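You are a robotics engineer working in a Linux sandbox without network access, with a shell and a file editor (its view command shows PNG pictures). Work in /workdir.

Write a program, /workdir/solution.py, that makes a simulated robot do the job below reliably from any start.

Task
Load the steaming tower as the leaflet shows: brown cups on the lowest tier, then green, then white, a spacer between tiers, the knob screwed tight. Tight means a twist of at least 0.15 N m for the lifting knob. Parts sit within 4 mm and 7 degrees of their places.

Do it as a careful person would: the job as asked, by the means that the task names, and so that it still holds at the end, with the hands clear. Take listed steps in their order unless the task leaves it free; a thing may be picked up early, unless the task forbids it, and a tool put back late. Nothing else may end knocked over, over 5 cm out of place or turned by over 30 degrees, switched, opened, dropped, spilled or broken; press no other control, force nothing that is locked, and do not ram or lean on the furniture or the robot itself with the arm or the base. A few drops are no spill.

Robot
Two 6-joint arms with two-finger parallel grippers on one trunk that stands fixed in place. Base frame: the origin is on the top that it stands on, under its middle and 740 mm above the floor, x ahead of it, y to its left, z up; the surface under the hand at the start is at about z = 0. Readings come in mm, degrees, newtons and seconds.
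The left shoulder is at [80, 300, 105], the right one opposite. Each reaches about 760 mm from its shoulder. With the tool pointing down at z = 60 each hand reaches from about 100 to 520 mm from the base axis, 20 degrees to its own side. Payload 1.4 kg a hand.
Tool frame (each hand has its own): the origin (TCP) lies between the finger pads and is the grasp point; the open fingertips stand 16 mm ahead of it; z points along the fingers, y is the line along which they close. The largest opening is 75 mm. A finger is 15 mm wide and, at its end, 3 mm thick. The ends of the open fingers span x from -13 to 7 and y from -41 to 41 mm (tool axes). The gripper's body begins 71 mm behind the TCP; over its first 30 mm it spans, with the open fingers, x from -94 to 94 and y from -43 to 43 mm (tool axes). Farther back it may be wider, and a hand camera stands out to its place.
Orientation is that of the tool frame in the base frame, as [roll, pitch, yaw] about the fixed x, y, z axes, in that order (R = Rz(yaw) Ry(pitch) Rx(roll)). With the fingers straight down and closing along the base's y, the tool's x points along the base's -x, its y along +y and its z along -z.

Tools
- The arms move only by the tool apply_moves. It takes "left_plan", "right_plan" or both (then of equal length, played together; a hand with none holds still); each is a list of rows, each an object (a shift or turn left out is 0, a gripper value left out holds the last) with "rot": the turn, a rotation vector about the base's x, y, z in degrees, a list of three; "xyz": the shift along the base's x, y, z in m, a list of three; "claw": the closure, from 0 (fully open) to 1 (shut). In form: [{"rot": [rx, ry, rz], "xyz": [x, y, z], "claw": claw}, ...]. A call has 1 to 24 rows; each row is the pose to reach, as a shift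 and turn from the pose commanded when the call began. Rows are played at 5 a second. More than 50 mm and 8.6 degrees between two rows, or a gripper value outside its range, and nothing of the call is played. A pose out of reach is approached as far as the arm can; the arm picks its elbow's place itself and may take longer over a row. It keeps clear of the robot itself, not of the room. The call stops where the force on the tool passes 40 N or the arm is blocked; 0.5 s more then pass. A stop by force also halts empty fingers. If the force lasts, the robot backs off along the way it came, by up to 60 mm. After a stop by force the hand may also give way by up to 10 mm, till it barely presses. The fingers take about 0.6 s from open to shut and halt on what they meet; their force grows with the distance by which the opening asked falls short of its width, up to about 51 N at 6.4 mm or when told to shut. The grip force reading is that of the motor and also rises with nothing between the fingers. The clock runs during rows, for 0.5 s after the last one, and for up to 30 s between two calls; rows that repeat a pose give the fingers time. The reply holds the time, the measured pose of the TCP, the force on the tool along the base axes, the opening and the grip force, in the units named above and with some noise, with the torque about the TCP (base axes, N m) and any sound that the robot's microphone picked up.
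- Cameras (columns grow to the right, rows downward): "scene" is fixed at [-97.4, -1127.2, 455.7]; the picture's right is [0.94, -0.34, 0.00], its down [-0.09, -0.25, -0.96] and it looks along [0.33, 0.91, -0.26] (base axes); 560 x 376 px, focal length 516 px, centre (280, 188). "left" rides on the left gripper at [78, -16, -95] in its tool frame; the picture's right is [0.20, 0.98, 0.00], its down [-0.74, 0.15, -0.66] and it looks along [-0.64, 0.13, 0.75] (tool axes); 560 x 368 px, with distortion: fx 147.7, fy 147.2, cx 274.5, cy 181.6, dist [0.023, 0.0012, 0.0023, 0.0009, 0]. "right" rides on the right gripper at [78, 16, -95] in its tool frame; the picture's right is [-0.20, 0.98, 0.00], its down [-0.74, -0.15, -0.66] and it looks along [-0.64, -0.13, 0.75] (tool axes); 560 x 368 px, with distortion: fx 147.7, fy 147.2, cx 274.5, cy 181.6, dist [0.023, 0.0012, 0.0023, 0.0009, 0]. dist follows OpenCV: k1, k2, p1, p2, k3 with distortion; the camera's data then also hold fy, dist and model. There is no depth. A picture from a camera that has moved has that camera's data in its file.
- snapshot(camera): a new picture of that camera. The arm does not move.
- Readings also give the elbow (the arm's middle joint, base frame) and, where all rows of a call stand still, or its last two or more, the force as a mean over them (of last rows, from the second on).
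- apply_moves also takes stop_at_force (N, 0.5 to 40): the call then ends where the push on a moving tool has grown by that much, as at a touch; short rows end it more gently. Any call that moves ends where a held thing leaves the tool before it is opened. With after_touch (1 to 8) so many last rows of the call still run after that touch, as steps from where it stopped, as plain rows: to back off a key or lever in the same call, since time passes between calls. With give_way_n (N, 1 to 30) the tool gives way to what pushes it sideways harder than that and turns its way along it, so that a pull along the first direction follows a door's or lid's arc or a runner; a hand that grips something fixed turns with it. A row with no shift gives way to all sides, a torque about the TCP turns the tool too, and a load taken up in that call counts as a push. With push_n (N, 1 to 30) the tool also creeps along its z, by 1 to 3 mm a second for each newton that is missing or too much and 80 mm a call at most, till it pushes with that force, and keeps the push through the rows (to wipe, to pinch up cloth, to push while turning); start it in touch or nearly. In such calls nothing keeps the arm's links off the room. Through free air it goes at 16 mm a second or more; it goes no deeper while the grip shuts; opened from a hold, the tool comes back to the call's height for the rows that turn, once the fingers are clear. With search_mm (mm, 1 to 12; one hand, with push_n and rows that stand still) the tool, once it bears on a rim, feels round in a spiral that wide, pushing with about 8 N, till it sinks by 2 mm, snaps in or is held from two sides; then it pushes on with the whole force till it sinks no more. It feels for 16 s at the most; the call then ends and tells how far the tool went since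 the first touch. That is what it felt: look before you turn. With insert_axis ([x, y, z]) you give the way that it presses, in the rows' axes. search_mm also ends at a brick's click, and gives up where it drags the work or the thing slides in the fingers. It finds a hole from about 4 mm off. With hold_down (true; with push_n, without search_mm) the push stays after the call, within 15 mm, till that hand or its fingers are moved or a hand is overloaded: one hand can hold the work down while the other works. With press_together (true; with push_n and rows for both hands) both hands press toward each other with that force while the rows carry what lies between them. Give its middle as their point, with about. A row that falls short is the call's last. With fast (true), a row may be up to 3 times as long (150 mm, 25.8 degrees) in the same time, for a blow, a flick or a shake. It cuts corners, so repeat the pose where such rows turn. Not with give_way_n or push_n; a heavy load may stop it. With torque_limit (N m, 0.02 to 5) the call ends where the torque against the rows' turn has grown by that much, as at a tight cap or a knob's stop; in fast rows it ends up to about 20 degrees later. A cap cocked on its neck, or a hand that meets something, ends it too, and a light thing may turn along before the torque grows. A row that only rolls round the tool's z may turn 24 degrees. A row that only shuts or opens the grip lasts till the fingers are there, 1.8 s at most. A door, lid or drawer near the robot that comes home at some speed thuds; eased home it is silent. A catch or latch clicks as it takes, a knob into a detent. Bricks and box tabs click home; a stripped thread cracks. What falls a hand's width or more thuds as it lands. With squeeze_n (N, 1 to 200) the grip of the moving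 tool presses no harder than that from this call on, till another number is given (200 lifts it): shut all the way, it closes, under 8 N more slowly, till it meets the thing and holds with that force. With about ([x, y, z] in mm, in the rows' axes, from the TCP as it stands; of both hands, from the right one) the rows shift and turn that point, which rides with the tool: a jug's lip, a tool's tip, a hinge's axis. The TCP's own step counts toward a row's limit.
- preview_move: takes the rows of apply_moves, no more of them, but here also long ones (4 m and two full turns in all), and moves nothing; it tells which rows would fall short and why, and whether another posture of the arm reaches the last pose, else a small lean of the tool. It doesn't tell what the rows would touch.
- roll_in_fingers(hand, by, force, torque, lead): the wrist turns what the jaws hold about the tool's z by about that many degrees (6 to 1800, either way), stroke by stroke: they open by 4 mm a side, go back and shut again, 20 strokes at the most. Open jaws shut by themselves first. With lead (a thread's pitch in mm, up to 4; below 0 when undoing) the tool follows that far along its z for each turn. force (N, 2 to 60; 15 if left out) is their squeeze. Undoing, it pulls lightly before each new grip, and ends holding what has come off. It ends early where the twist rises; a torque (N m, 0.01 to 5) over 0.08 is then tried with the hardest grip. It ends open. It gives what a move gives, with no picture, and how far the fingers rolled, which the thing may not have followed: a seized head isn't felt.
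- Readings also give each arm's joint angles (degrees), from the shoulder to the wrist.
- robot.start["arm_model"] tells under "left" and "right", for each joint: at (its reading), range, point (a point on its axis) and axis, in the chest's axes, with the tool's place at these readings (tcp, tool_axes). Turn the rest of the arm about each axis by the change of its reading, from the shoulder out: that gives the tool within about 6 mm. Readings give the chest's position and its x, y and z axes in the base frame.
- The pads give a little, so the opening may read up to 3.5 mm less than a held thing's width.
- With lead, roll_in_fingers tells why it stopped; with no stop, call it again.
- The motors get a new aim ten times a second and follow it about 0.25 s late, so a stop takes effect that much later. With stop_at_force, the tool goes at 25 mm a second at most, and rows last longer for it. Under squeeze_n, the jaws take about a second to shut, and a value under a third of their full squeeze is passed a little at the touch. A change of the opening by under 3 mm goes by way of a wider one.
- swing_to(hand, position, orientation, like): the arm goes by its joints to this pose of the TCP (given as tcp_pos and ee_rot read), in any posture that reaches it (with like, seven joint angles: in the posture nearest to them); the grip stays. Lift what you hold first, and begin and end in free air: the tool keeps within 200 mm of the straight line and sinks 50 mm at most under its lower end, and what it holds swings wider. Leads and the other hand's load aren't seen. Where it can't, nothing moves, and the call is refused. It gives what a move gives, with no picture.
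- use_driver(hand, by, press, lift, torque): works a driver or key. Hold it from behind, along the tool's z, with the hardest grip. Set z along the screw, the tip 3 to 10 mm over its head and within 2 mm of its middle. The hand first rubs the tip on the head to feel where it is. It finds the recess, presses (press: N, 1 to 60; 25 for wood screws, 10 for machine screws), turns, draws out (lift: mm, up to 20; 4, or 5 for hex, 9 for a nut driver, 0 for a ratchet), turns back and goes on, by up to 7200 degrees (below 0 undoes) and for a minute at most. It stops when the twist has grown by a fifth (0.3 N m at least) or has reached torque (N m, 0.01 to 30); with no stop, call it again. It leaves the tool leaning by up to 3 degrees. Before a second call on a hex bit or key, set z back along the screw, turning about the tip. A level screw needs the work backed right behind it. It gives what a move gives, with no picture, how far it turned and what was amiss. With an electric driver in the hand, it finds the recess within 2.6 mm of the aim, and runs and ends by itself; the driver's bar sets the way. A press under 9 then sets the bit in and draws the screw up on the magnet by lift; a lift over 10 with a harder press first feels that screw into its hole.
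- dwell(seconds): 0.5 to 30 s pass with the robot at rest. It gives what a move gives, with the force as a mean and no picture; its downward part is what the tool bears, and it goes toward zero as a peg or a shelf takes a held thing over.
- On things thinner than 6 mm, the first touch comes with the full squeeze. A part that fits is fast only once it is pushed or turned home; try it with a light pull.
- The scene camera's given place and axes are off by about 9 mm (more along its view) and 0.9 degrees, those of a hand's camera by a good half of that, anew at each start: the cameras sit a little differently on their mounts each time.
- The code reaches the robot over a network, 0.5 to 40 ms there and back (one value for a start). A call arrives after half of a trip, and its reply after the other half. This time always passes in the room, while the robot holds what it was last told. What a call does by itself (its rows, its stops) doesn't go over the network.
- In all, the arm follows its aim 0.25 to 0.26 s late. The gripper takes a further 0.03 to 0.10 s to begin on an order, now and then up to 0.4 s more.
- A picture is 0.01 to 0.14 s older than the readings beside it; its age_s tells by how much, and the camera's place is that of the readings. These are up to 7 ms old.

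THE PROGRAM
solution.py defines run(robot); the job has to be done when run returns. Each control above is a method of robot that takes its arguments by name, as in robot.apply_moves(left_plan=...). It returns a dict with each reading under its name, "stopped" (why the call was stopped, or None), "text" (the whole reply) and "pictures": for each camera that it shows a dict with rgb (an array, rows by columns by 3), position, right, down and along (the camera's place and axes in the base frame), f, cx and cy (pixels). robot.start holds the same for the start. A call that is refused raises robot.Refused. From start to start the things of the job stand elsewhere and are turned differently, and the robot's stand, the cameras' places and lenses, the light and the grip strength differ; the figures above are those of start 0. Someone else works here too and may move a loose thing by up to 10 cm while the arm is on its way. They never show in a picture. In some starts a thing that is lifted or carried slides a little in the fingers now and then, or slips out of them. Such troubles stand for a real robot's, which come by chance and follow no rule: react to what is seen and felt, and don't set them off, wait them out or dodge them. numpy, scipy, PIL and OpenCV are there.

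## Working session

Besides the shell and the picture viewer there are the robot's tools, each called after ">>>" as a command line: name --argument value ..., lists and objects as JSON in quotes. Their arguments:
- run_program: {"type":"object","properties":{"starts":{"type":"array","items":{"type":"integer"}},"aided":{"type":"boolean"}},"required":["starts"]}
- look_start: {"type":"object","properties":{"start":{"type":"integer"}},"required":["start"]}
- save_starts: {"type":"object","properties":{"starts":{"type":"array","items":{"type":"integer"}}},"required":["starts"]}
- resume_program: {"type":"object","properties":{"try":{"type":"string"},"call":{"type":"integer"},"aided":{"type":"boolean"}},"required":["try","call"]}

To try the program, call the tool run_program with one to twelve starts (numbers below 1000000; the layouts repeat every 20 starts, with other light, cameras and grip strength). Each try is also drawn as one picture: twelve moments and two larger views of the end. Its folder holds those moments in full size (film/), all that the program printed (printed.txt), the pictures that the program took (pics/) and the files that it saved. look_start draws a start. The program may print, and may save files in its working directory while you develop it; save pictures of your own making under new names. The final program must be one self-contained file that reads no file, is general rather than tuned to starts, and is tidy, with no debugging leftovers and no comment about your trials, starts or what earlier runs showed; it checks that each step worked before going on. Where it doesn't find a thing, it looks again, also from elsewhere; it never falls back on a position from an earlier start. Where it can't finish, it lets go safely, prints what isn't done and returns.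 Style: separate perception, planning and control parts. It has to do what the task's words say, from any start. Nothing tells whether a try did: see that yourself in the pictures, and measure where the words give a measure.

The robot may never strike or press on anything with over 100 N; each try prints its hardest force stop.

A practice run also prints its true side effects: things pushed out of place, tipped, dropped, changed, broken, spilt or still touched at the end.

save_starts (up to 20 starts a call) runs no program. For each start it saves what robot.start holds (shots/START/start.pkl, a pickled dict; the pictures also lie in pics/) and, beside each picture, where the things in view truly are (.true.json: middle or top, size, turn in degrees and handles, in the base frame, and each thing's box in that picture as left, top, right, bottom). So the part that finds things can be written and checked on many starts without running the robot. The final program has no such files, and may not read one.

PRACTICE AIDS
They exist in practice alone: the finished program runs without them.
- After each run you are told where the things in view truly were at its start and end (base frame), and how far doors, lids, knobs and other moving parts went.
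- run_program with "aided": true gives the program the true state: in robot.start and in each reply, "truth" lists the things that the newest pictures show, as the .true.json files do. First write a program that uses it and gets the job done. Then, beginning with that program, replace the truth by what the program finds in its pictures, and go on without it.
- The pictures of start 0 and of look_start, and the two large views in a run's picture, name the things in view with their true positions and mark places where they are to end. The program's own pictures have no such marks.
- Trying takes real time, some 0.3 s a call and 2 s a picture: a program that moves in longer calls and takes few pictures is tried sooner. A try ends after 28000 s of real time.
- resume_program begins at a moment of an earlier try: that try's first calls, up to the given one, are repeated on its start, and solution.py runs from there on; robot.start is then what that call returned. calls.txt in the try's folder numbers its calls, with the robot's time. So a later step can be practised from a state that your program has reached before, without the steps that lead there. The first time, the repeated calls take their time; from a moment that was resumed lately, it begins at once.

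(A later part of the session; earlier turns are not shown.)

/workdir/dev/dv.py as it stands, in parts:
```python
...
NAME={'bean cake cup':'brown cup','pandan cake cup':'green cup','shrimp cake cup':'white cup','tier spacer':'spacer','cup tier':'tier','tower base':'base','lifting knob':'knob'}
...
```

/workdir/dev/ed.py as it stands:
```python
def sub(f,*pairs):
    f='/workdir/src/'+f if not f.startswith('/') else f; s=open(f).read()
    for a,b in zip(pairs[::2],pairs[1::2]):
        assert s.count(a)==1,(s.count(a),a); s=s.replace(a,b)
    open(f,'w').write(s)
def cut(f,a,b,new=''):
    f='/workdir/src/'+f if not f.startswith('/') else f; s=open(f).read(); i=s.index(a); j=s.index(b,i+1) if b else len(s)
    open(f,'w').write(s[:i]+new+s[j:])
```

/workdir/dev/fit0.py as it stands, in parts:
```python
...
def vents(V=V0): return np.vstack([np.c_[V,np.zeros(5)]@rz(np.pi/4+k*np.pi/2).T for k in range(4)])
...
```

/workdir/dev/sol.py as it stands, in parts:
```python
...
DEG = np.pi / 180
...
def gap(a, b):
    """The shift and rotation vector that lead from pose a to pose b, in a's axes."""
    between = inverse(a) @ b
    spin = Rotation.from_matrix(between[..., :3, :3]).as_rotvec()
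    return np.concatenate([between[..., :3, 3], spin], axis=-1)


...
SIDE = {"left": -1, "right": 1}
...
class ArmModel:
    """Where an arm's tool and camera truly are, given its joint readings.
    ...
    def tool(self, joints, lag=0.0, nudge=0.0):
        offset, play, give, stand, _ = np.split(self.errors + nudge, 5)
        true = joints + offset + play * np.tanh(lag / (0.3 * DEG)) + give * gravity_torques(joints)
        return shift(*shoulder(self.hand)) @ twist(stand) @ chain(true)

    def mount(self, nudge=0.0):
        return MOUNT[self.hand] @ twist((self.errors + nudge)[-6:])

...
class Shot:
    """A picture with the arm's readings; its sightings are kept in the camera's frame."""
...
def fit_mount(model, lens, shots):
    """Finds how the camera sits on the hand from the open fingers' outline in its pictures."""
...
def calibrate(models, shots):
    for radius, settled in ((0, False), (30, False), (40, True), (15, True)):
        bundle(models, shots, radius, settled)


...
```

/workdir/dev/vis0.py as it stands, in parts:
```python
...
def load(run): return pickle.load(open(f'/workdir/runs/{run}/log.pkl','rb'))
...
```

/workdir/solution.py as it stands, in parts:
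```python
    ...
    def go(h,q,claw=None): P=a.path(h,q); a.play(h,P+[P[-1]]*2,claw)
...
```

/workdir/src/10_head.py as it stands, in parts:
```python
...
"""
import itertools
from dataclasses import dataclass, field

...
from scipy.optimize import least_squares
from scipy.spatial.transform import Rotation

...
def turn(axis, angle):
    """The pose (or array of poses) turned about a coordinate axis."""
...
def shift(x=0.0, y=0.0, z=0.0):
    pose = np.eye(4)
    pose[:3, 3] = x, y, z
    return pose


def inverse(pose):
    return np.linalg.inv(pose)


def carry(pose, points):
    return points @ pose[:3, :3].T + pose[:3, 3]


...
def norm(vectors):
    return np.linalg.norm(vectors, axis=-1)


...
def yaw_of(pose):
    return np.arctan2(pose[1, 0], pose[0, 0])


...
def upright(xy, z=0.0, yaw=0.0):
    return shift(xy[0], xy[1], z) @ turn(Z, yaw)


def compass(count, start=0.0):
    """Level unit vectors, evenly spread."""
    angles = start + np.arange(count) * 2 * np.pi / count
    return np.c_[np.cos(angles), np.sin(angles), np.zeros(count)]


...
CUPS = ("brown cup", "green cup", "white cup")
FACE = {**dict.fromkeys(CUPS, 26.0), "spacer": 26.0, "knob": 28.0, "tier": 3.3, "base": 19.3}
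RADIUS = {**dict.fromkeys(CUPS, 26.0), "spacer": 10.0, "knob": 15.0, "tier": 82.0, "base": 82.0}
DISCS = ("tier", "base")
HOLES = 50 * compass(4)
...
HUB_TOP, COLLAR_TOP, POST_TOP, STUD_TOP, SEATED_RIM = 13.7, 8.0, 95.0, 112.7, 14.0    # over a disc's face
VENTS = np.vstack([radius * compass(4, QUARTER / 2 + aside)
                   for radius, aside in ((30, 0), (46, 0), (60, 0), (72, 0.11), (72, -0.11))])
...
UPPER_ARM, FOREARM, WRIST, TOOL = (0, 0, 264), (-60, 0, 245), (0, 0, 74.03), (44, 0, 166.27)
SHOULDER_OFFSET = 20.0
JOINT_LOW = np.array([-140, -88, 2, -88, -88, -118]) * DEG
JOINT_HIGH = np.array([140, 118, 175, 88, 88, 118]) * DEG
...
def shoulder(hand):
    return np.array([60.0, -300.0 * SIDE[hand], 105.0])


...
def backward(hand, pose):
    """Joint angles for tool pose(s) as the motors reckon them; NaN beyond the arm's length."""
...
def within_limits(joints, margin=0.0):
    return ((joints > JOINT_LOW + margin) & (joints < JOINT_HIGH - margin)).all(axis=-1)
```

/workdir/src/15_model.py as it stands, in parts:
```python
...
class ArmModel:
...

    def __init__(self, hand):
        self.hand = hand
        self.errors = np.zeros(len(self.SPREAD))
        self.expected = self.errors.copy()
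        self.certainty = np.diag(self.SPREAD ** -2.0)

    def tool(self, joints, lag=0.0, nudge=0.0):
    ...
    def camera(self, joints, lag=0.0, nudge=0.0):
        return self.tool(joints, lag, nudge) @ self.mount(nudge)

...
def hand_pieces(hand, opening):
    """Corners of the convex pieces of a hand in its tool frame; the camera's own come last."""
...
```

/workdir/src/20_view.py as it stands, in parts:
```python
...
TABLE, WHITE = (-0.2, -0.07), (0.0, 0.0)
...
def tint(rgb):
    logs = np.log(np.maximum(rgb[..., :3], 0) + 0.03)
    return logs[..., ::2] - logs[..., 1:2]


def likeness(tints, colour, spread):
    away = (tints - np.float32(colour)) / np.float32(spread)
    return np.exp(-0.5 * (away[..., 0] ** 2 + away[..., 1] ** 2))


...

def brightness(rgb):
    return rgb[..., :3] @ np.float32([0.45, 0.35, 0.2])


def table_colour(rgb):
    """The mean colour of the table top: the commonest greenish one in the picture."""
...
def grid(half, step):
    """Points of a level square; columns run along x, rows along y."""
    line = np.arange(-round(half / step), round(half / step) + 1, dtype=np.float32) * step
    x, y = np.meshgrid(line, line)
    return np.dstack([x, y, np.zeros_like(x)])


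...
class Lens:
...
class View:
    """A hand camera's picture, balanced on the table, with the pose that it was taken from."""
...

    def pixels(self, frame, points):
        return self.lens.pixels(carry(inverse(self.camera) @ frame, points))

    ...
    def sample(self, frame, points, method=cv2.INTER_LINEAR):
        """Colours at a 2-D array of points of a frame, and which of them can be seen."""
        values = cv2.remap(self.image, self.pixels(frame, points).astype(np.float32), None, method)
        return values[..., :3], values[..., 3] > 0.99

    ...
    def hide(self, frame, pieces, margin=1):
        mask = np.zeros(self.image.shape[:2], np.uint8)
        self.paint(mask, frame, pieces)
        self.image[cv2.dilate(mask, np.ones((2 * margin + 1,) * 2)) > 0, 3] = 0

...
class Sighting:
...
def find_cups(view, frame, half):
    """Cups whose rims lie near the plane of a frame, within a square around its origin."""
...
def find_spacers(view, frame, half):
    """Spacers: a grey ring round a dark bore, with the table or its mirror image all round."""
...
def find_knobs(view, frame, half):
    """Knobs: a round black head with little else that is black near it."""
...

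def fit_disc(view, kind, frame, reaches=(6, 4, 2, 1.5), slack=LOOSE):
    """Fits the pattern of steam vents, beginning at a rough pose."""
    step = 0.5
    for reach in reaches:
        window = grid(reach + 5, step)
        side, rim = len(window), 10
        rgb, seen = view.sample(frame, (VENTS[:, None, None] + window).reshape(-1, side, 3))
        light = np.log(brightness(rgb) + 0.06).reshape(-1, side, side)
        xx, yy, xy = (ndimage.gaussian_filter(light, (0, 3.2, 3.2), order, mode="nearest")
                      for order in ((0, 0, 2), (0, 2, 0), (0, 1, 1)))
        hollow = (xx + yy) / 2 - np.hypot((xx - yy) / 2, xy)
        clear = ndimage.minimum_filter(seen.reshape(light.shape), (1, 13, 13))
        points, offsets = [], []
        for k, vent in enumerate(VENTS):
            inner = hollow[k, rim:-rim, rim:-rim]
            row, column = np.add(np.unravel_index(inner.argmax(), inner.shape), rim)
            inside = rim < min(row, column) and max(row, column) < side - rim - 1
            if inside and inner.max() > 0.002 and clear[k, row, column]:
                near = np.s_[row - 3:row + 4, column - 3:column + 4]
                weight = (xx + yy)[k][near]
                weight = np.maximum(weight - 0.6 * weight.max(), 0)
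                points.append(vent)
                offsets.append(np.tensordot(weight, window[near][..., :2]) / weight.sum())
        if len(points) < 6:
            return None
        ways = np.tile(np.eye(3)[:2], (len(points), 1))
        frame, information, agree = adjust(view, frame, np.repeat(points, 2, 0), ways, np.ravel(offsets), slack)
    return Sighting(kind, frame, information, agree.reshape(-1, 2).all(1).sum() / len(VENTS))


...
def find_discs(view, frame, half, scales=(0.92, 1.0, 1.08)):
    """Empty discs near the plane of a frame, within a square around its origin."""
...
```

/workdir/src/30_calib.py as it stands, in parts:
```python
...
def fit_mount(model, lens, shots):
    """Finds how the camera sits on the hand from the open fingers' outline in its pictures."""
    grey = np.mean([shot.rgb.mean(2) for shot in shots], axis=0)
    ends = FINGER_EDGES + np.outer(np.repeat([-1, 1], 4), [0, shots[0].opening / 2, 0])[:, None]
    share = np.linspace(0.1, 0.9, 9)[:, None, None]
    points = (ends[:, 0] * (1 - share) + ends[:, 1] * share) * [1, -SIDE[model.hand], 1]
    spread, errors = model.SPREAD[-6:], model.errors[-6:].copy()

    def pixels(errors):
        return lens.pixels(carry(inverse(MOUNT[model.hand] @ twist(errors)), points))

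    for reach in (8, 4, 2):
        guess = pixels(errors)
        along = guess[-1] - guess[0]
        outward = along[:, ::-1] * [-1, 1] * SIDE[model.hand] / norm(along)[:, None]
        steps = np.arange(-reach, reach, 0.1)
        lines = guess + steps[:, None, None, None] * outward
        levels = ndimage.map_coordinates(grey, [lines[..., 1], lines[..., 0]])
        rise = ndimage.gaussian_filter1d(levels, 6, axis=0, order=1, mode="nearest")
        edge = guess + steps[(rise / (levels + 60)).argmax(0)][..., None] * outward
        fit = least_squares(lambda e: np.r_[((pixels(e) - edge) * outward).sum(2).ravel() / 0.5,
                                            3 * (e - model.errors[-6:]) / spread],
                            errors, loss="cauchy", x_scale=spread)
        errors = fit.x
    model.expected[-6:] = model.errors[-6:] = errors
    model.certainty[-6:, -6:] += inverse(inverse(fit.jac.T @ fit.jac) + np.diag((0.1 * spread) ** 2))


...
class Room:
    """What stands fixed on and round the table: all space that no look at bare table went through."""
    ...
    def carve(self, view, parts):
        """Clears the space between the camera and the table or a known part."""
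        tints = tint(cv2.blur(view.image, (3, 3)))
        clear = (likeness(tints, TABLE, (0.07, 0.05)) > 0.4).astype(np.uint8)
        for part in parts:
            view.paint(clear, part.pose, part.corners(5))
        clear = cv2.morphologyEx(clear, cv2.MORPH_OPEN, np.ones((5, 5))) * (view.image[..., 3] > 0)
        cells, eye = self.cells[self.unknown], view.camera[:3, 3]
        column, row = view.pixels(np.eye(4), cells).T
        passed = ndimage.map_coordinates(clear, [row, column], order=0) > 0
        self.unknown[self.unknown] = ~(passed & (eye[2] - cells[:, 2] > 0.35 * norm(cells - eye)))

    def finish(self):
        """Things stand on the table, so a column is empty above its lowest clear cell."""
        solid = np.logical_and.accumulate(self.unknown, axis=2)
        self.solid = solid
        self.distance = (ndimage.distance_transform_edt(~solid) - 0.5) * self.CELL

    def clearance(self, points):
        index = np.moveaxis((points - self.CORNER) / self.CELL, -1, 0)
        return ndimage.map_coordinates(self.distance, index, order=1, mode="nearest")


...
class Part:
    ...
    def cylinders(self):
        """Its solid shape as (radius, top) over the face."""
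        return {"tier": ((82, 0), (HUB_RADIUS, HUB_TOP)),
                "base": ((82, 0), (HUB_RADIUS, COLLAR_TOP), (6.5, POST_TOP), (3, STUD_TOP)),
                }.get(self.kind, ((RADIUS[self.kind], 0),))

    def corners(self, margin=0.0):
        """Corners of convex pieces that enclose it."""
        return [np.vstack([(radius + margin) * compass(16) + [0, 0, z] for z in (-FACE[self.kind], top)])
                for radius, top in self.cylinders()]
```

View /workdir/v/a.png

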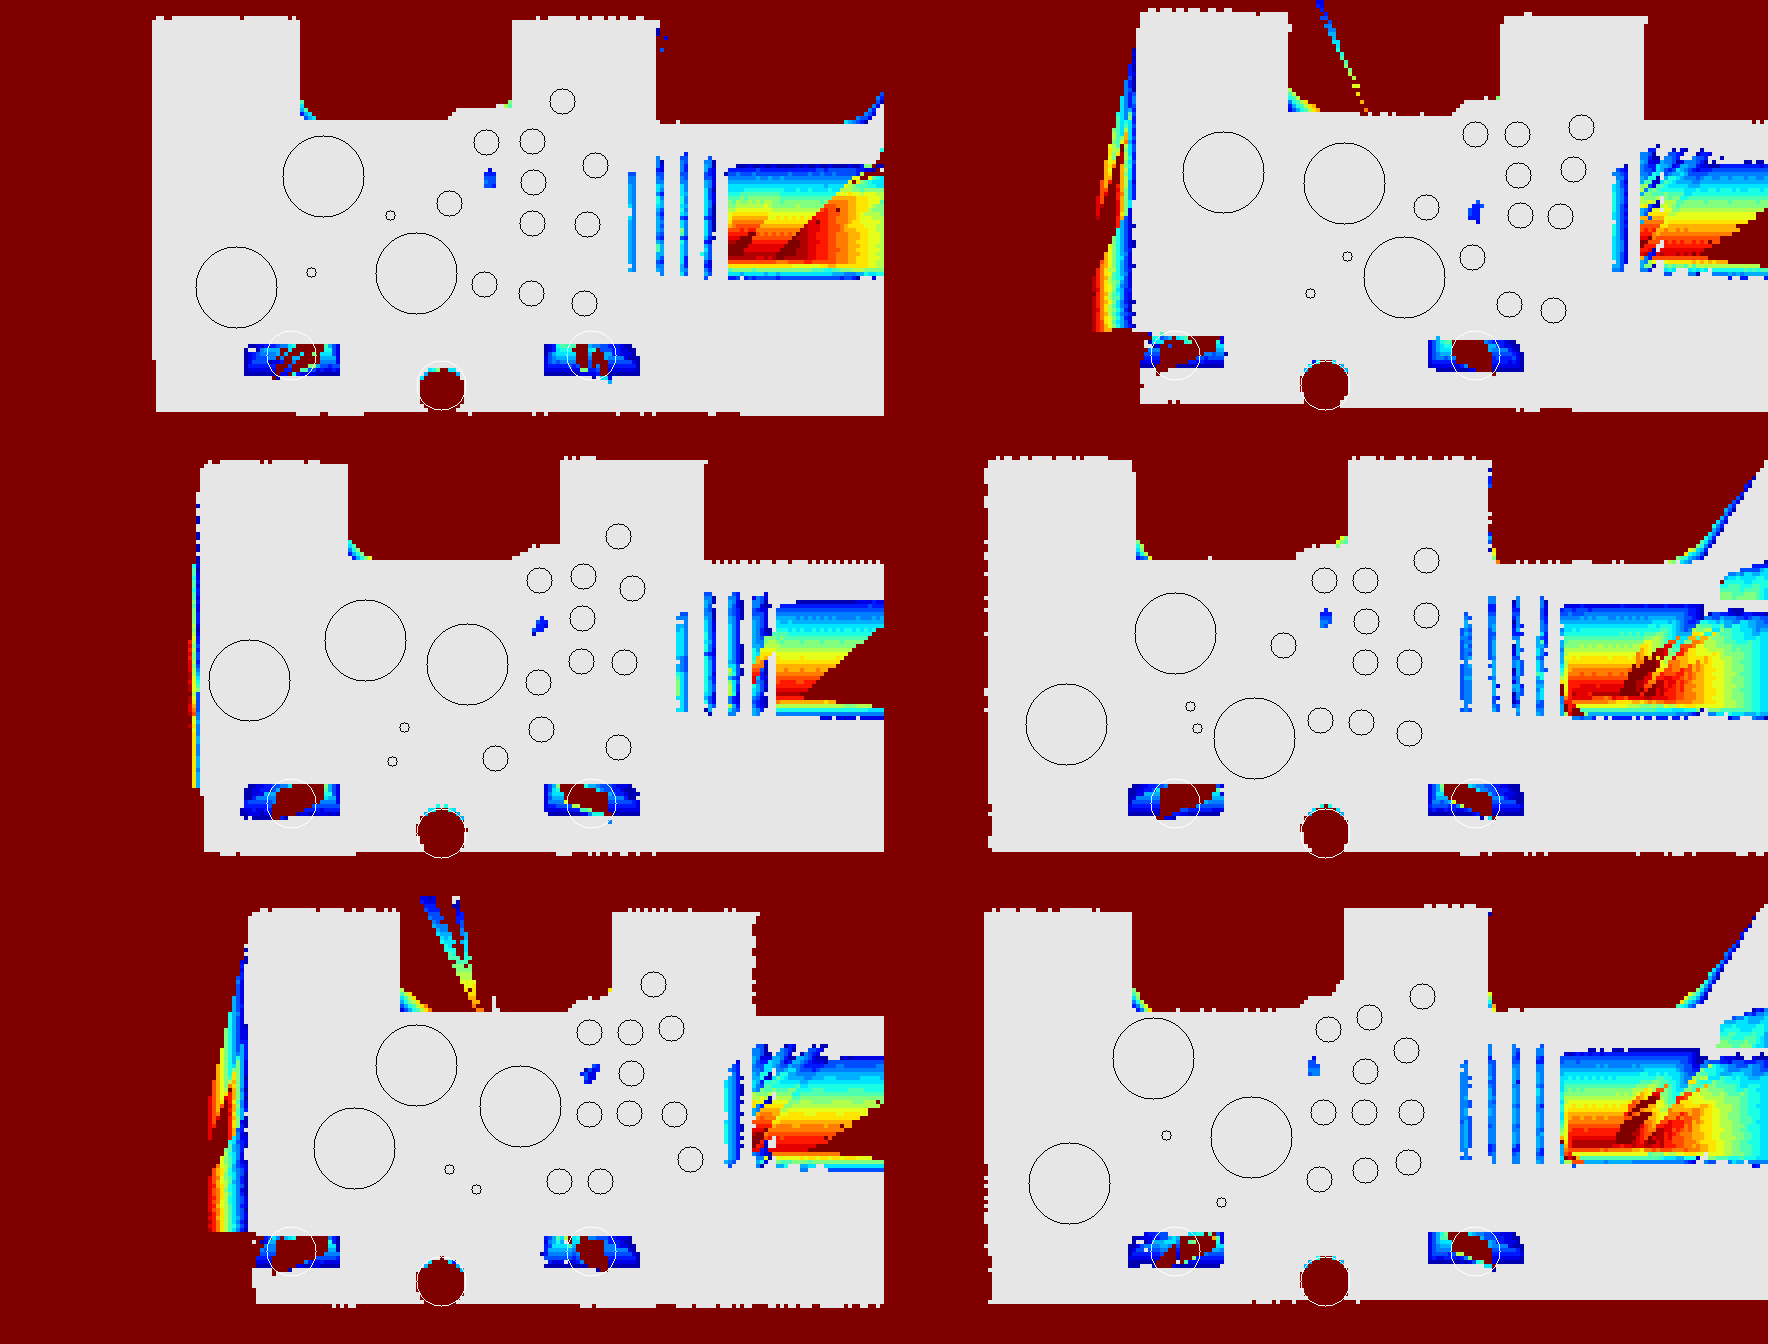

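```bash
cd /workdir/dev; python - <<'E'
from dv import *
ref=pickle.load(open('t4.pkl','rb'))
for r,az,z in ((340,0,110),(340,0,20),(300,20,50),(400,30,50)):
    D=[]
    for run in ref:
        for h in SIDE:
            T=shift(60,-300*SIDE[h],z)@turn(Z,az*DEG*SIDE[h])@shift(r)@turn(Y,np.pi); D.append((ref[run][0][h].tool(backward(h,T))-T)[:3,3])
    print(np.mean(D,0),np.std(D,0))
out=pickle.load(open('t1.pkl','rb')); D=[]; SC=np.array([1,1,1,DEG,DEG,DEG])
for run in out:
    log=vis0.load(run); S=[e for h in SIDE for e in log if e['kind']=='snap' and e['cam']==h]; lens=Lens(S[0]['pics']['left'])
    shots=[Shot(v['h'],e['pics'][v['h']]['rgb'],v['q'],v['q']-v['qc'],75,[Sighting(s.kind,inverse(v['cam'])@s.pose,s.information,s.share) for s in v['S']]) for v,e in zip(out[run],S) if v['tag']=='survey']
    M={h:ArmModel(h) for h in SIDE}; calibrate(M,shots); a={h:M[h].mount() for h in SIDE}
    for h in SIDE: fit_mount(M[h],lens,[s for s in shots if s.hand==h])
    calibrate(M,shots)
    for h in SIDE: D.append(np.r_[gap(inverse(ref[run][0][h].mount()),inverse(a[h]))[:3],gap(inverse(ref[run][0][h].mount()),inverse(M[h].mount()))[:3]])
print(np.mean(D,0),np.std(D,0))
E
```

```text
[-0.55  0.16 -0.41] [0.38 0.72 0.78]
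[-0.52  0.12 -0.34] [0.41 0.68 0.75]
[-0.76 -1.94 -0.58] [0.86 2.24 0.76]
[-0.74 -2.87 -1.51] [1.26 3.09 0.77]
[ 0.02 -0.11 -2.11  0.13 -0.09 -1.31] [0.18 0.15 1.89 0.23 0.16 1.11]
```

```bash
cd /workdir/dev; python - <<'E'
from ed import *
sub('15_model.py','''    def __init__(self, hand):
''','''    def __init__(self, hand, rest):
''','''        self.certainty = np.diag(self.SPREAD ** -2.0)
''','''        # The readings are truest at the rest posture: errors that move the TCP there are unlikely.
        drift = np.array([(self.tool(rest, nudge=1e-5 * unit) - self.tool(rest))[:3, 3] / 1e-5
                          for unit in np.eye(len(self.SPREAD))])
        self.certainty = np.diag(self.SPREAD ** -2.0) + drift @ drift.T
''')
sub('30_calib.py','3 * (e - model.errors[-6:]) / spread','(e - model.errors[-6:]) / spread',
'''clear = (likeness(tints, TABLE, (0.07, 0.05)) > 0.4).astype(np.uint8)''','clear = bare(cv2.blur(view.image, (3, 3))).astype(np.uint8)','''        tints = tint(cv2.blur(view.image, (3, 3)))
''','')
sub('20_view.py','def brightness(','''def bare(rgb):
    """Where the colours are those of the bare table."""
    return (likeness(tint(rgb), TABLE, (0.07, 0.05)) > 0.4) & (rgb[..., 1] > 0.5)


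def brightness(''')
cut('30_calib.py','    def finish','    def clearance','''    def finish(self):
        """Things stand on the table, so a column is empty above its lowest clear cell; what
        could not be seen from behind is taken to lean back as a leaflet does."""
        solid = np.logical_and.accumulate(self.unknown, axis=2)
        ceiling = 30 + 2.5 * self.CELL * ndimage.distance_transform_edt(solid[..., 0])
        solid &= self.cells[..., 2] < ceiling[..., None]
        self.distance = (ndimage.distance_transform_edt(~solid) - 0.5) * self.CELL

''')
E
cat >> ../src/30_calib.py <<'E'

class Tower:
    """The base, and what has been put on it, with poses in the base disc's frame."""

    def __init__(self, pose):
        self.pose = pose
        self.stack = []

    def parts(self):
        return [Part("base", self.pose)] + [Part(part.kind, self.pose @ part.pose) for part in self.stack]

    def deck(self):
        """The height of the uppermost disc's face."""
        return max([part.pose[2, 3] for part in self.stack if part.kind == "tier"], default=0.0)

    def column(self):
        """The height up to which the post is filled."""
        return max([part.pose[2, 3] + part.cylinders()[-1][1] for part in self.stack
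                    if part.kind in ("spacer", "tier")], default=COLLAR_TOP)

    def seats(self, kind):
        """Where the next part of a kind may go."""
        if kind not in CUPS:
            return [shift(z=self.column() + FACE[kind])]
        seats = [shift(*hole) @ shift(z=self.deck() + SEATED_RIM) for hole in HOLES]
        return [seat for seat in seats if all(norm(gap(seat, part.pose)[:3]) > 20 for part in self.stack)]

    def fit_deck(self, view, pose, reaches, slack):
        view = view.copy()
        for part in self.stack:
            if part.kind != "tier" and part.pose[2, 3] > self.deck():
                view.hide(pose @ part.pose, part.corners(-1, depth=10 if part.kind in CUPS else None), 0)
        deck = fit_disc(view, "tier", pose @ shift(z=self.deck()), reaches, slack)
        return deck if deck and deck.share >= 0.35 else None

    def search(self, view):
        """Rough poses of the tower near its last one, by the pattern of the uppermost vents."""
        step, half = 1.0, 215
        rgb, seen = view.sample(self.pose @ shift(z=self.deck()), grid(half, step))
        spots = hollowness(np.log(brightness(rgb) + 0.06), 1.6 / step)[0] * ndimage.minimum_filter(seen, 7)
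        spots = ndimage.gaussian_filter(ndimage.maximum_filter(np.clip(spots / 0.04, 0.2, 1), 3), 1)
        edge, best = 75, []
        for yaw in np.arange(-45, 45, 1.5) * DEG:
            corners = (carry(turn(Z, yaw), VENTS)[:, :2] + edge).round().astype(int)
            size = 2 * (half - edge) + 1
            score = sum(spots[y:y + size, x:x + size] for x, y in corners)
            row, column = np.unravel_index(score.argmax(), score.shape)
            best.append((score.max(), (column + edge - half, row + edge - half), yaw))
        return [self.pose @ upright(xy, yaw=yaw) for _, xy, yaw in sorted(best)[:-4:-1]]

    def track(self, view, widely=True):
        """Updates the tower's pose from a view; tells whether it was found."""
        slack = (40, 40, 0.5, 0, 0, 0.2)
        deck = self.fit_deck(view, self.pose, (4, 2, 1.5), slack)
        if not deck and widely:
            fits = [self.fit_deck(view, pose, (3, 1.5), slack) for pose in self.search(view)]
            deck = max(filter(None, fits), key=lambda fit: fit.share, default=None)
        if deck:
            self.pose = upright(deck.pose[:2, 3], FACE["base"], yaw_of(deck.pose))
        return deck is not None


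def find_parts(view, kinds, centre, half):
    """Sightings of parts that stand on the table round a place."""
    found = []
    if set(kinds) & set(CUPS):
        found += find_cups(view, upright(centre, FACE[CUPS[0]]), half)
    if "spacer" in kinds:
        found += find_spacers(view, upright(centre, FACE["spacer"]), half)
    if "knob" in kinds:
        found += find_knobs(view, upright(centre, FACE["knob"]), half)
    if set(kinds) & set(DISCS):
        for disc in find_discs(view, upright(centre, 11), half + 80, scales=(1.0,)):
            disc.kind = min(DISCS, key=lambda kind: abs(FACE[kind] - disc.pose[2, 3]))
            found.append(disc)
    eye, parts = view.camera[:3, 3], []
    for sighting in found:
        ray = sighting.pose[:3, 3] - eye
        stretch = (FACE[sighting.kind] - eye[2]) / ray[2]
        if sighting.kind in kinds and abs(stretch - 1) < 0.07 and -ray[2] > 0.35 * norm(ray):
            yaw = yaw_of(sighting.pose) if sighting.kind in DISCS else 0.0
            parts.append(Part(sighting.kind, upright(eye + stretch * ray, FACE[sighting.kind], yaw),
                              seen_from=norm(ray) ** 2 / -ray[2]))
    return parts


class World:
    """The loose parts that have been seen on the table, the tower and the room."""

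    COUNT = {**dict.fromkeys(CUPS, 4), "spacer": 2, "tier": 2, "knob": 1, "base": 1}

    def __init__(self):
        self.candidates = []
        self.tower = None
        self.room = Room()

    def missing(self, kind):
        """How many of a kind are not yet on the tower."""
        return self.COUNT[kind] - sum(part.kind == kind for part in (self.tower.parts() if self.tower else []))

    def loose(self, kind):
        ranked = sorted((part for part in self.candidates if part.kind == kind), key=lambda part: -part.votes)
        return ranked[:self.missing(kind)]

    def parts(self):
        return [part for kind in self.COUNT for part in self.loose(kind)] + self.tower.parts()

    def forget(self, part):
        self.candidates = [other for other in self.candidates if other is not part]

    def update(self, view):
        """Notes the parts in a view, and forgets those whose place is bare. Gives the parts seen."""
        if self.tower:
            self.tower.track(view, widely=norm(view.eye(self.tower.pose)[:2]) < 250)
            view = view.copy()
            for part in self.tower.parts():
                view.hide(part.pose, part.corners())
        centre = carry(view.camera, np.array([0, 0, 120.0]))
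        seen = []
        for new in find_parts(view, [kind for kind in self.COUNT if self.missing(kind)], centre, 330):
            near = [part for part in self.candidates if part.kind == new.kind
                    and norm(part.pose[:2, 3] - new.pose[:2, 3]) < max(RADIUS[part.kind], 14)]
            part = max(near, key=lambda part: part.votes, default=new)
            self.candidates = [other for other in self.candidates if other not in near] + [part]
            part.votes += bool(near)
            if new.seen_from < 1.3 * part.seen_from or norm(part.pose[:2, 3] - new.pose[:2, 3]) > new.seen_from / 80:
                part.pose, part.seen_from = new.pose, new.seen_from
            seen.append(part)
        for part in self.candidates:
            ring = {"spacer": 9, "knob": 9, "tier": 22, "base": 22}.get(part.kind, 10)
            rgb, visible = view.sample(part.pose, np.array([ring * compass(16), ring / 2 * compass(16)]))
            if part not in seen and (bare(rgb) & visible).mean() > 0.9 and norm(view.eye(part.pose)) < 380:
                self.forget(part)
        return seen

E
python - <<'E'
from ed import *
sub('30_calib.py','''    def corners(self, margin=0.0):
        """Corners of convex pieces that enclose it."""
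        return [np.vstack([(radius + margin) * compass(16) + [0, 0, z] for z in (-FACE[self.kind], top)])
''','''    def corners(self, margin=0.0, depth=None):
        """Corners of convex pieces that enclose it, down to its foot or to a depth under its face."""
        bottom = -(depth or FACE[self.kind])
        return [np.vstack([(radius + margin) * compass(16) + [0, 0, z] for z in (bottom, top)])
''')
sub('20_view.py','''    def pixels(self, frame, points):''','''    def copy(self):
        return copy.deepcopy(self)

    def pixels(self, frame, points):''','''        xx, yy, xy = (ndimage.gaussian_filter(light, (0, 3.2, 3.2), order, mode="nearest")
                      for order in ((0, 0, 2), (0, 2, 0), (0, 1, 1)))
        hollow = (xx + yy) / 2 - np.hypot((xx - yy) / 2, xy)
''','''        hollow, depth = hollowness(light, 1.6 / step)
''','inner.max() > 0.002','inner.max() > 0.02','''                weight = (xx + yy)[k][near]
                weight = np.maximum(weight - 0.6 * weight.max(), 0)
''','''                weight = np.maximum(depth[k][near] - 0.6 * depth[k][near].max(), 0)
''','def fit_disc(','''def hollowness(light, size):
    """The least and the mean curvature of brightness: both are high on a dark spot of that size."""
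    light = light - light.mean(axis=(-2, -1), keepdims=True)
    xx, yy, xy = (size ** 2 * ndimage.gaussian_filter(light, size, order, mode="nearest", axes=(-2, -1))
                  for order in ((0, 2), (2, 0), (1, 1)))
    return (xx + yy) / 2 - np.hypot((xx - yy) / 2, xy), (xx + yy) / 2


def fit_disc(''')
sub('10_head.py','import itertools\n','import copy\nimport functools\nimport itertools\n','from scipy.spatial.transform','from scipy.spatial import ConvexHull\nfrom scipy.spatial.transform')
E
cat > ../src/40_plan.py <<'E'

# ======================================================================================
# Planning
# ======================================================================================


@dataclass(frozen=True)
class Grip:
    height: float       # of the pinch, over the part's face
    depth: float        # of the pinch, ahead of the TCP
    width: float
    opening: float
    squeeze: float      # N


GRIPS = {**dict.fromkeys(CUPS, Grip(-2.5, 8.0, 52.0, 70.0, 25.0)),
         "spacer": Grip(-5.0, 9.0, 20.5, 42.0, 30.0),
         "tier": Grip(HUB_TOP - 5, 10.0, 24.0, 44.0, 200.0),
         "knob": Grip(-9.0, 8.0, 28.5, 48.0, 30.0)}
PINCH_X = -1.0
TILTS = np.arange(-25, 41, 5) * DEG
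YAWS = np.arange(48) * np.pi / 24
HOVER = 40.0
JOINT_MARGIN = 1.5 * DEG
# The mast and each arm's first link, as cylinders (x, y, radius, top).
ROBOT_CYLINDERS = [(0, 0, 50, 900)] + [(*shoulder(hand)[:2], 45, 140) for hand in SIDE]


def raised(pose, by):
    return shift(z=by) @ pose


def pinch(kind, tilt):
    """A part's pose in the tool frame when it is pinched with the hand tilted about the jaws' line."""
    grip = GRIPS[kind]
    return shift(PINCH_X, 0, grip.depth) @ turn(Y, tilt - np.pi) @ shift(z=-grip.height)


def stance_of(hand, pose):
    """A tool pose as bearing, distance and height from the arm's foot, then roll, tilt and bank."""
    out = pose[:2, 3] - shoulder(hand)[:2]
    bearing = np.arctan2(out[1], out[0])
    angles = Rotation.from_matrix((turn(Z, -bearing) @ pose @ turn(Y, np.pi))[:3, :3]).as_euler("ZYX")
    return np.r_[bearing, norm(out), pose[2, 3], angles * [1, -1, 1]]


def pose_of(hand, stances):
    bearing, distance, height, roll, tilt, bank = np.moveaxis(np.asarray(stances, float), -1, 0)
    poses = turn(Z, bearing + roll) @ turn(Y, -tilt) @ turn(X, bank) @ turn(Y, np.pi)
    poses[..., :3, 3] = np.stack([distance * np.cos(bearing), distance * np.sin(bearing), height], axis=-1)
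    return shift(*shoulder(hand)[:2]) @ poses


def reach(model, poses, most_lean=0.0):
    """Joint angles for a list of poses, each leaning outward as little as it must; NaN if none do."""
    leans = np.arange(0, most_lean + 1e-6, 0.5 * DEG)[:, None]
    out = poses[:, :2, 3] - shoulder(model.hand)[:2]
    bearing = turn(Z, np.arctan2(out[:, 1], out[:, 0]))
    options = bearing @ turn(Y, -leans) @ inverse(bearing) @ poses
    options[..., :3, 3] = poses[:, :3, 3]
    joints = model.joints(options)
    fits = within_limits(joints, JOINT_MARGIN)
    return np.where(fits.any(0)[:, None], joints[fits.argmax(0), range(len(poses))], np.nan)


def surface(pieces, pitch=9.0):
    """Points spread over the faces of convex pieces."""
    points = []
    for corners in pieces:
        for a, b, c in corners[ConvexHull(corners).simplices]:
            count = int(max(norm(b - a), norm(c - a)) / pitch * 2) + 1
            points += [a + (i * (b - a) + j * (c - a)) / count for i in range(count + 1) for j in range(count + 1 - i)]
    points = np.vstack([*pieces, points])
    return points[np.unique((points / pitch).round(), axis=0, return_index=True)[1]]


@functools.cache
def hand_surface(hand, opening):
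    return surface(hand_pieces(hand, opening))


def load_surface(load):
    """Points on the underside and rim of a held part, in the tool frame."""
    radius, foot = RADIUS[load.kind], -FACE[load.kind]
    under = grid(radius, 7).reshape(-1, 3)
    under = under[norm(under) < (0.6 * radius if load.kind in CUPS else radius)] + [0, 0, foot]
    return carry(load.pose, np.vstack([under, radius * compass(48) + [0, 0, foot / 2]]))


class Space:
    """The obstacles at one moment."""

    def __init__(self, world, without=()):
        self.room, self.post = world.room, carry(world.tower.pose, np.array([0, 0, STUD_TOP]))
        self.cylinders = np.array(ROBOT_CYLINDERS + [
            (*part.pose[:2, 3], radius, part.pose[2, 3] + top)
            for part in world.parts() if part not in without for radius, top in part.cylinders()], np.float32)

    def distance(self, points, ease=0.0):
        """From points to the nearest obstacle; the table and the discs count as lower by ease."""
        x, y, z = np.moveaxis(points, -1, 0).astype(np.float32)
        nearest = np.minimum(self.room.clearance(points), z + ease)
        for cx, cy, radius, top in self.cylinders:
            if max(x.min() - cx, cx - x.max(), y.min() - cy, cy - y.max()) < radius + 30 and z.min() < top + 30:
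                above = z - top + (ease if radius == RADIUS["tier"] else 0)
                nearest = np.minimum(nearest, np.maximum(np.sqrt((x - cx) ** 2 + (y - cy) ** 2) - radius, above))
        return nearest

    def spare(self, model, joints, opening, load=None):
        """For each posture, the room left round hand and load beyond the least that they need."""
        local = hand_surface(model.hand, 4 * round(opening / 4))
        need, ease = 2 + 0.035 * norm(local), np.maximum(16 - 0.4 * norm(local - [0, 0, 16]), 0)
        if load:
            local = np.vstack([local, load_surface(load)])
            need, ease = (np.pad(a, (0, len(local) - len(a)), constant_values=v) for a, v in ((need, 2), (ease, 0)))
        spare, valid = np.full(len(joints), -np.inf), np.isfinite(joints).all(1)
        if valid.any():
            tools = model.tool(joints[valid])
            points = local @ tools[:, :3, :3].transpose(0, 2, 1) + tools[:, None, :3, 3]
            spare[valid] = np.minimum((self.distance(points, ease) - need).min(1),
                                      self.distance(forearm(model.hand, joints[valid])).min(1) - 45)
        return spare

    def crowding(self, model, joints, load=None):
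        """How deep hand and load are in the zone where the post may be if the tower has been moved."""
        local = np.vstack(hand_pieces(model.hand, 60) + ([load_surface(load)] if load else []))
        tools = model.tool(joints)
        points = local @ tools[:, :3, :3].transpose(0, 2, 1) + tools[:, None, :3, 3] - self.post
        return np.maximum(np.minimum(110 - norm(points[..., :2]), 6 - points[..., 2]).max(1), 0)


def forearm(hand, joints):
    """Points along the forearm and wrist."""
    q = joints.T
    elbow = (shift(*shoulder(hand)) @ turn(Z, q[0]) @ shift(SHOULDER_OFFSET) @ turn(Y, q[1])
             @ shift(*UPPER_ARM) @ turn(Y, q[2]))
    frames = [elbow @ shift(FOREARM[0], 0, z) for z in np.linspace(40, FOREARM[2], 6)]
    frames += [frames[-1] @ turn(Y, q[3]) @ shift(x, 0, WRIST[2]) for x in (0, -45)]
    return np.stack([frame[:, :3, 3] for frame in frames], axis=1)


def trace(model, stances, most_lean):
    """Joint angles in small steps along a line of stances."""
    line = [stances[:1]]
    for a, b in zip(stances, stances[1:]):
        length = max(abs(b - a) * [max(a[1], b[1]), 1, 1, 100, 100, 100])
        line.append(np.linspace(a, b, int(length / 10) + 2)[1:])
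    return reach(model, pose_of(model.hand, np.vstack(line)), most_lean)


def most_lean(load):
    return (12 if load and load.kind in CUPS else 25 if load else 40) * DEG


def plan_route(space, model, start, goal, opening, load=None, wary=True):
    """A clear way between two tool poses, as joint angles; a wary one keeps wide of the post."""
    first, last = stance_of(model.hand, start), stance_of(model.hand, goal)

    def routes():
        yield [first, last]
        for inward, height in itertools.product((600, 400, 320, 240, 170), (0, 100, 135, 170, 200)):
            height = max(height, first[2], last[2])
            ends = [np.r_[end[:2], max(end[2], min(height, 720 - 1.2 * end[1])), end[3:]] for end in (first, last)]
            inner = [np.r_[end[0], np.clip(end[1], 170, inward), height, end[3:]] for end in (first, last)]
            yield [first, ends[0], *inner, ends[1], last]
            yield [first, *inner, last]

    best, least = None, np.inf
    for route in routes():
        joints = trace(model, np.array(route), most_lean(load))
        if np.isnan(joints[1:]).any():
            continue
        joints = joints[1:]
        cost = len(joints) + wary * space.crowding(model, joints, load).sum() / 10
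        if cost < least:
            spare = space.spare(model, joints, opening, load)
            steps = np.arange(len(joints))
            wanted = np.minimum(np.minimum(spare[0] + 2 * steps, spare[-1] + 2 * steps[::-1]), 18)
            cost += 3 * np.maximum(wanted - spare, 0).sum()
            if cost < least and (spare > np.minimum(wanted - 3, 5)).all():
                best, least = joints, cost
    return best


def approach_costs(space, model, tools, rise, opening):
    """How awkward it is to come straight down to each tool pose from so far above; inf if impossible."""
    shape, tools = tools.shape[:-2], tools.reshape(-1, 4, 4)
    joints = np.array([reach(model, raised(tools, by), lean) for by, lean in rise])
    joints[:, np.isnan(joints).any(axis=(0, 2))] = np.nan
    spare = np.full(len(tools), np.inf)
    for level in joints:
        alive = spare > 0
        spare[alive] = np.minimum(spare[alive], space.spare(model, level[alive], opening))
    margin = np.minimum(joints[0] - JOINT_LOW, JOINT_HIGH - joints[0]).min(1)
    cost = (np.maximum(12 - spare, 0) ** 2 / 12 + np.maximum(6 - margin / DEG, 0) + abs(joints[0, :, 5])
            + np.maximum(45 - joints[0, :, 2] / DEG, 0) / 4)
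    return np.where(spare > 0, cost, np.inf).reshape(shape)


TABLE_RISE = ((0, 0), (HOVER, 8 * DEG))


def release_height(kind, seat, hold):
    """How far over its seat a part must be let go, because the post would meet the gripper's body."""
    if kind in CUPS or kind == "knob":
        return 0.0
    headroom = (hold[2, 3] + 61) / abs(hold[2, 2]) - 3 * abs(hold[0, 2]) - 7
    return max(STUD_TOP - headroom - seat[2, 3], 0.0)


def entry_height(kind, seat):
    """How far over its seat a part hangs clear of the tower."""
    return 32.0 if kind in CUPS else STUD_TOP + FACE[kind] + 5 - seat[2, 3]


def tower_rise(kind, seat, hold):
    lowest, entry = release_height(kind, seat, hold), entry_height(kind, seat)
    return (lowest, 0), ((lowest + entry) / 2, 2 * DEG), (entry, (8 if kind in CUPS else 2) * DEG)


def tools_at(pose, holds):
    """The tool poses, for each yaw, that have a part at a pose."""
    return pose @ turn(Z, YAWS) @ inverse(holds)[..., None, :, :]


@dataclass
class Transfer:
    cost: float = np.inf
    hand: str = None
    part: Part = None
    hold: np.ndarray = None     # the part's pose in the tool frame
    seat: np.ndarray = None     # on the tower, in its frame
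    spot: np.ndarray = None     # on the table, where it cannot go there in one move


class Planner:
    """Chooses the part, hand, grasp and seat for the next part of a kind."""

    def __init__(self, world, models, kind):
        self.world, self.models, self.kind = world, models, kind
        self.holds = pinch(kind, TILTS)
        self.tilt_cost = (TILTS / (12 * DEG) - 0.7) ** 2

    def table_costs(self, hand, pose, without):
        return approach_costs(Space(self.world, without), self.models[hand], tools_at(pose, self.holds),
                              TABLE_RISE, GRIPS[self.kind].opening)

    def seat_costs(self, hand, seat, without):
        space, pose = Space(self.world, without), self.world.tower.pose @ seat
        return np.array([approach_costs(space, self.models[hand], tools_at(pose, hold),
                                        tower_rise(self.kind, seat, hold), GRIPS[self.kind].width + 12)
                         for hold in self.holds])

    def best_ending(self, costs):
        """The least cost of putting down each grasp; a tier fits in four turns, the others in any."""
        ways = 4 if self.kind == "tier" else len(YAWS)
        return np.tile(costs.reshape(len(TILTS), ways, -1).min(1), ways)

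    def transfer(self, hand, part, costs, **target):
        costs = costs + self.tilt_cost[:, None]
        tilt, yaw = np.unravel_index(costs.argmin(), costs.shape)
        return Transfer(costs[tilt, yaw], hand, part, self.holds[tilt] @ turn(Z, -YAWS[yaw]), **target)

    def choose(self):
        """The next transfer, leaving seats for the other parts that they too can reach."""
        parts, seats = self.world.loose(self.kind), self.world.tower.seats(self.kind)
        picks = {(hand, part): self.table_costs(hand, part.pose, [part]) for hand in self.models for part in parts}
        ends = {(hand, k): self.best_ending(self.seat_costs(hand, seat, []))
                for hand in self.models for k, seat in enumerate(seats)}
        direct = {(part, k): min((self.transfer(hand, part, picks[hand, part] + ends[hand, k], seat=seat)
                                  for hand in self.models), key=lambda move: move.cost)
                  for part in parts for k, seat in enumerate(seats)}
        order = min(itertools.permutations(range(len(seats)), len(parts)),
                    key=lambda order: sum(min(direct[pair].cost, 40) for pair in zip(parts, order)))
        best = min((direct[pair] for pair in zip(parts, order)), key=lambda move: move.cost, default=Transfer())
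        for part, k in zip(parts, order):
            if best.cost > 22:
                best = min(best, self.relay(part, k, picks, ends), key=lambda move: move.cost)
        return best

    def spots(self, part, hand):
        """Free places on the table, those first that suit both hands."""
        space = Space(self.world, [part])
        points = grid(400, 20).reshape(-1, 3) + [300, 0, 1]
        room = np.minimum(space.room.clearance(points),
                          (norm(points[:, None, :2] - space.cylinders[:, :2]) - space.cylinders[:, 2]).min(1))
        room -= RADIUS[self.kind]
        out = {name: norm((points - shoulder(name))[:, :2]) for name in self.models}
        cost = sum(abs(far - 300) * (1 + (name == hand)) for name, far in out.items()) - 4 * np.minimum(room, 50)
        chosen = []
        for k in np.argsort(cost):
            if len(chosen) < 8 and room[k] > 12 and all(norm(points[k] - other) > 70 for other in chosen):
                chosen.append(points[k])
        return [upright(point, FACE[self.kind]) for point in chosen]

    def relay(self, part, seat, picks, ends):
        """A transfer to a place on the table from where a second one reaches the seat."""
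        best = Transfer()
        for spot in self.spots(part, min(self.models, key=lambda hand: picks[hand, part].min())):
            there = {hand: self.table_costs(hand, spot, [part]) for hand in self.models}
            for step in range(0, len(YAWS) // 4, 2) if self.kind == "tier" else [0]:
                turned = {hand: np.roll(costs, -step, axis=1) for hand, costs in there.items()}
                onward = min(self.transfer(hand, part, turned[hand] + ends[hand, seat]).cost for hand in self.models)
                for hand in self.models:
                    costs = picks[hand, part] + self.best_ending(turned[hand]) + onward + 12
                    move = self.transfer(hand, part, costs, spot=spot @ turn(Z, YAWS[step]))
                    best = min(best, move, key=lambda move: move.cost)
        return best


def plan_setting(space, model, load, poses, rise):
    """Of the poses where a held part may go, and its turns there, the easiest; None if none is in reach."""
    yaws = YAWS[::len(YAWS) // 4] if load.kind == "tier" else YAWS
    goals = np.array(poses)[:, None] @ turn(Z, yaws)
    costs = approach_costs(space, model, goals @ inverse(load.pose), rise, GRIPS[load.kind].width + 12)
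    costs += 8 * (np.arange(len(poses)) > 0)[:, None]
    k, yaw = np.unravel_index(costs.argmin(), costs.shape)
    return (k, yaws[yaw]) if np.isfinite(costs[k, yaw]) else None

E
python build.py; cat > t9.py <<'E'
from dv import *
import time,sys
out=pickle.load(open('t1.pkl','rb')); W={}
for run in out:
    log=vis0.load(run); S=[e for h in SIDE for e in log if e['kind']=='snap' and e['cam']==h]; lens=Lens(S[0]['pics']['left'])
    shots=[Shot(v['h'],e['pics'][v['h']]['rgb'],v['q'],v['q']-v['qc'],75,[Sighting(s.kind,inverse(v['cam'])@s.pose,s.information,s.share) for s in v['S']]) for v,e in zip(out[run],S) if v['tag']=='survey']
    M={h:ArmModel(h,backward(h,shift(400,-295*SIDE[h],120)@turn(Y,np.pi))) for h in SIDE}; calibrate(M,shots)
    for h in SIDE: fit_mount(M[h],lens,[s for s in shots if s.hand==h])
    calibrate(M,shots); w=World(); t0=time.time(); V=[]; tb={h:np.median([table_colour(x.rgb) for x in shots if x.hand==h],0) for h in SIDE}
    for s in shots:
        v=View(s.rgb,lens,tb[s.hand],M[s.hand].camera(s.joints,s.lag)); v.hide(M[s.hand].tool(s.joints,s.lag),hand_pieces(s.hand,75)[:-2]); w.update(v); V.append(v)
    w.tower=Tower(w.loose('base')[0].pose)
    for v in V: w.room.carve(v,w.parts())
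    w.room.finish(); w.room.cells=None
    print(run,'%.1f'%(time.time()-t0),{k[:2]:[p.votes for p in w.candidates if p.kind==k] for k in w.COUNT},np.percentile([min(norm(p.pose[:2,3]-t['centre'][:2]) for p in w.parts() if p.kind==NAME[t['name']]) for t in S[-1]['truth']],[50,100]))
    W[run]=(w,M)
pickle.dump(W,open('t9.pkl','wb'))
E
python t9.py; cat > t10.py <<'E'
from dv import *
import time,sys
W=pickle.load(open('t9.pkl','rb'))
for run,(w,M) in list(W.items())[int(sys.argv[1]):int(sys.argv[2])]:
    s=run[-2:]; t0=time.time()
    for kind in [CUPS[0]]*4+['spacer','tier']+[CUPS[1]]*4+['spacer','tier']+[CUPS[2]]*4+['knob']:
        for k in range(3):
            m=Planner(w,M,kind).choose()
            if not np.isfinite(m.cost): s+=' FAIL'+kind; m.part=w.loose(kind)[0]; m.seat=w.tower.seats(kind)[0]; break
            s+=' %s%s%d:%d'%(kind[0].upper(),m.hand[0],round(np.arcsin(-m.hold[0,2])/DEG),m.cost)
            if m.spot is None: break
            s+='*'; m.part.pose=m.spot
        w.forget(m.part); w.tower.stack.append(Part(kind,m.seat))
    print(s,'%.0fs'%(time.time()-t0),flush=True)
E
export OMP_NUM_THREADS=1 OPENBLAS_NUM_THREADS=1; python t10.py 0 5 & python t10.py 5 10; wait
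```

```text
006_start20 6.6 {'br': [11, 8, 11, 7], 'gr': [5, 7, 11, 11], 'wh': [9, 11, 13, 9], 'sp': [8, 11], 'ti': [7, 10], 'kn': [17], 'ba': [10]} [1.38 2.73]
006_start22 6.3 {'br': [9, 7, 10, 10], 'gr': [6, 4, 11, 7], 'wh': [4, 8, 7, 6], 'sp': [1, 8, 8, 1], 'ti': [10, 13], 'kn': [10], 'ba': [10]} [1.58 5.49]
006_start24 6.2 {'br': [9, 6, 9, 10], 'gr': [5, 7, 10, 7], 'wh': [8, 7, 7, 9], 'sp': [8, 9], 'ti': [7, 11], 'kn': [6], 'ba': [12]} [1.11 4.02]
006_start26 6.3 {'br': [8, 10, 12, 11], 'gr': [7, 10, 13, 16], 'wh': [12, 7, 10, 9], 'sp': [8, 6], 'ti': [5, 11], 'kn': [13], 'ba': [8]} [1.1  2.84]
006_start27 6.5 {'br': [8, 10, 6, 10], 'gr': [6, 7, 3, 11], 'wh': [6, 7, 9, 8], 'sp': [8, 8], 'ti': [13, 15], 'kn': [12], 'ba': [12]} [1.19 2.5 ]
006_start28 6.5 {'br': [8, 8, 14, 7], 'gr': [7, 10, 13, 16], 'wh': [9, 12, 13, 11], 'sp': [8, 7], 'ti': [5, 11], 'kn': [17], 'ba': [11]} [1.34 2.68]
006_start31 6.5 {'br': [9, 8, 10, 7], 'gr': [7, 7, 11, 10], 'wh': [6, 10, 11, 9], 'sp': [10, 7], 'ti': [7, 10], 'kn': [19], 'ba': [11]} [ 1.35 58.38]
006_start34 6.6 {'br': [7, 6, 12, 12], 'gr': [4, 8, 9, 10], 'wh': [8, 10, 12, 12], 'sp': [9, 8], 'ti': [7, 10], 'kn': [16], 'ba': [11]} [1.51 2.77]
006_start36 6.5 {'br': [9, 8, 8, 5], 'gr': [6, 7, 12, 10], 'wh': [8, 6, 9, 8], 'sp': [9, 9], 'ti': [8, 9], 'kn': [12], 'ba': [11]} [1.22 3.97]
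006_start38 6.4 {'br': [8, 6, 8, 9], 'gr': [6, 7, 12, 6], 'wh': [8, 9, 10, 10], 'sp': [6, 7], 'ti': [6, 13], 'kn': [16], 'ba': [12]} [1.82 2.83]Traceback (most recent call last):
  File "/workdir/dev/t10.py", line 8, in <module>
    m=Planner(w,M,kind).choose()
  File "/workdir/dev/sol.py", line 1123, in choose
    order = min(itertools.permutations(range(len(seats)), len(parts)),
                key=lambda order: sum(min(direct[pair].cost, 40) for pair in zip(parts, order)))
ValueError: min() iterable argument is empty
Traceback (most recent call last):
  File "/workdir/dev/t10.py", line 8, in <module>
    m=Planner(w,M,kind).choose()
  File "/workdir/dev/sol.py", line 1123, in choose
    order = min(itertools.permutations(range(len(seats)), len(parts)),
ValueError: min() iterable argument is empty
```

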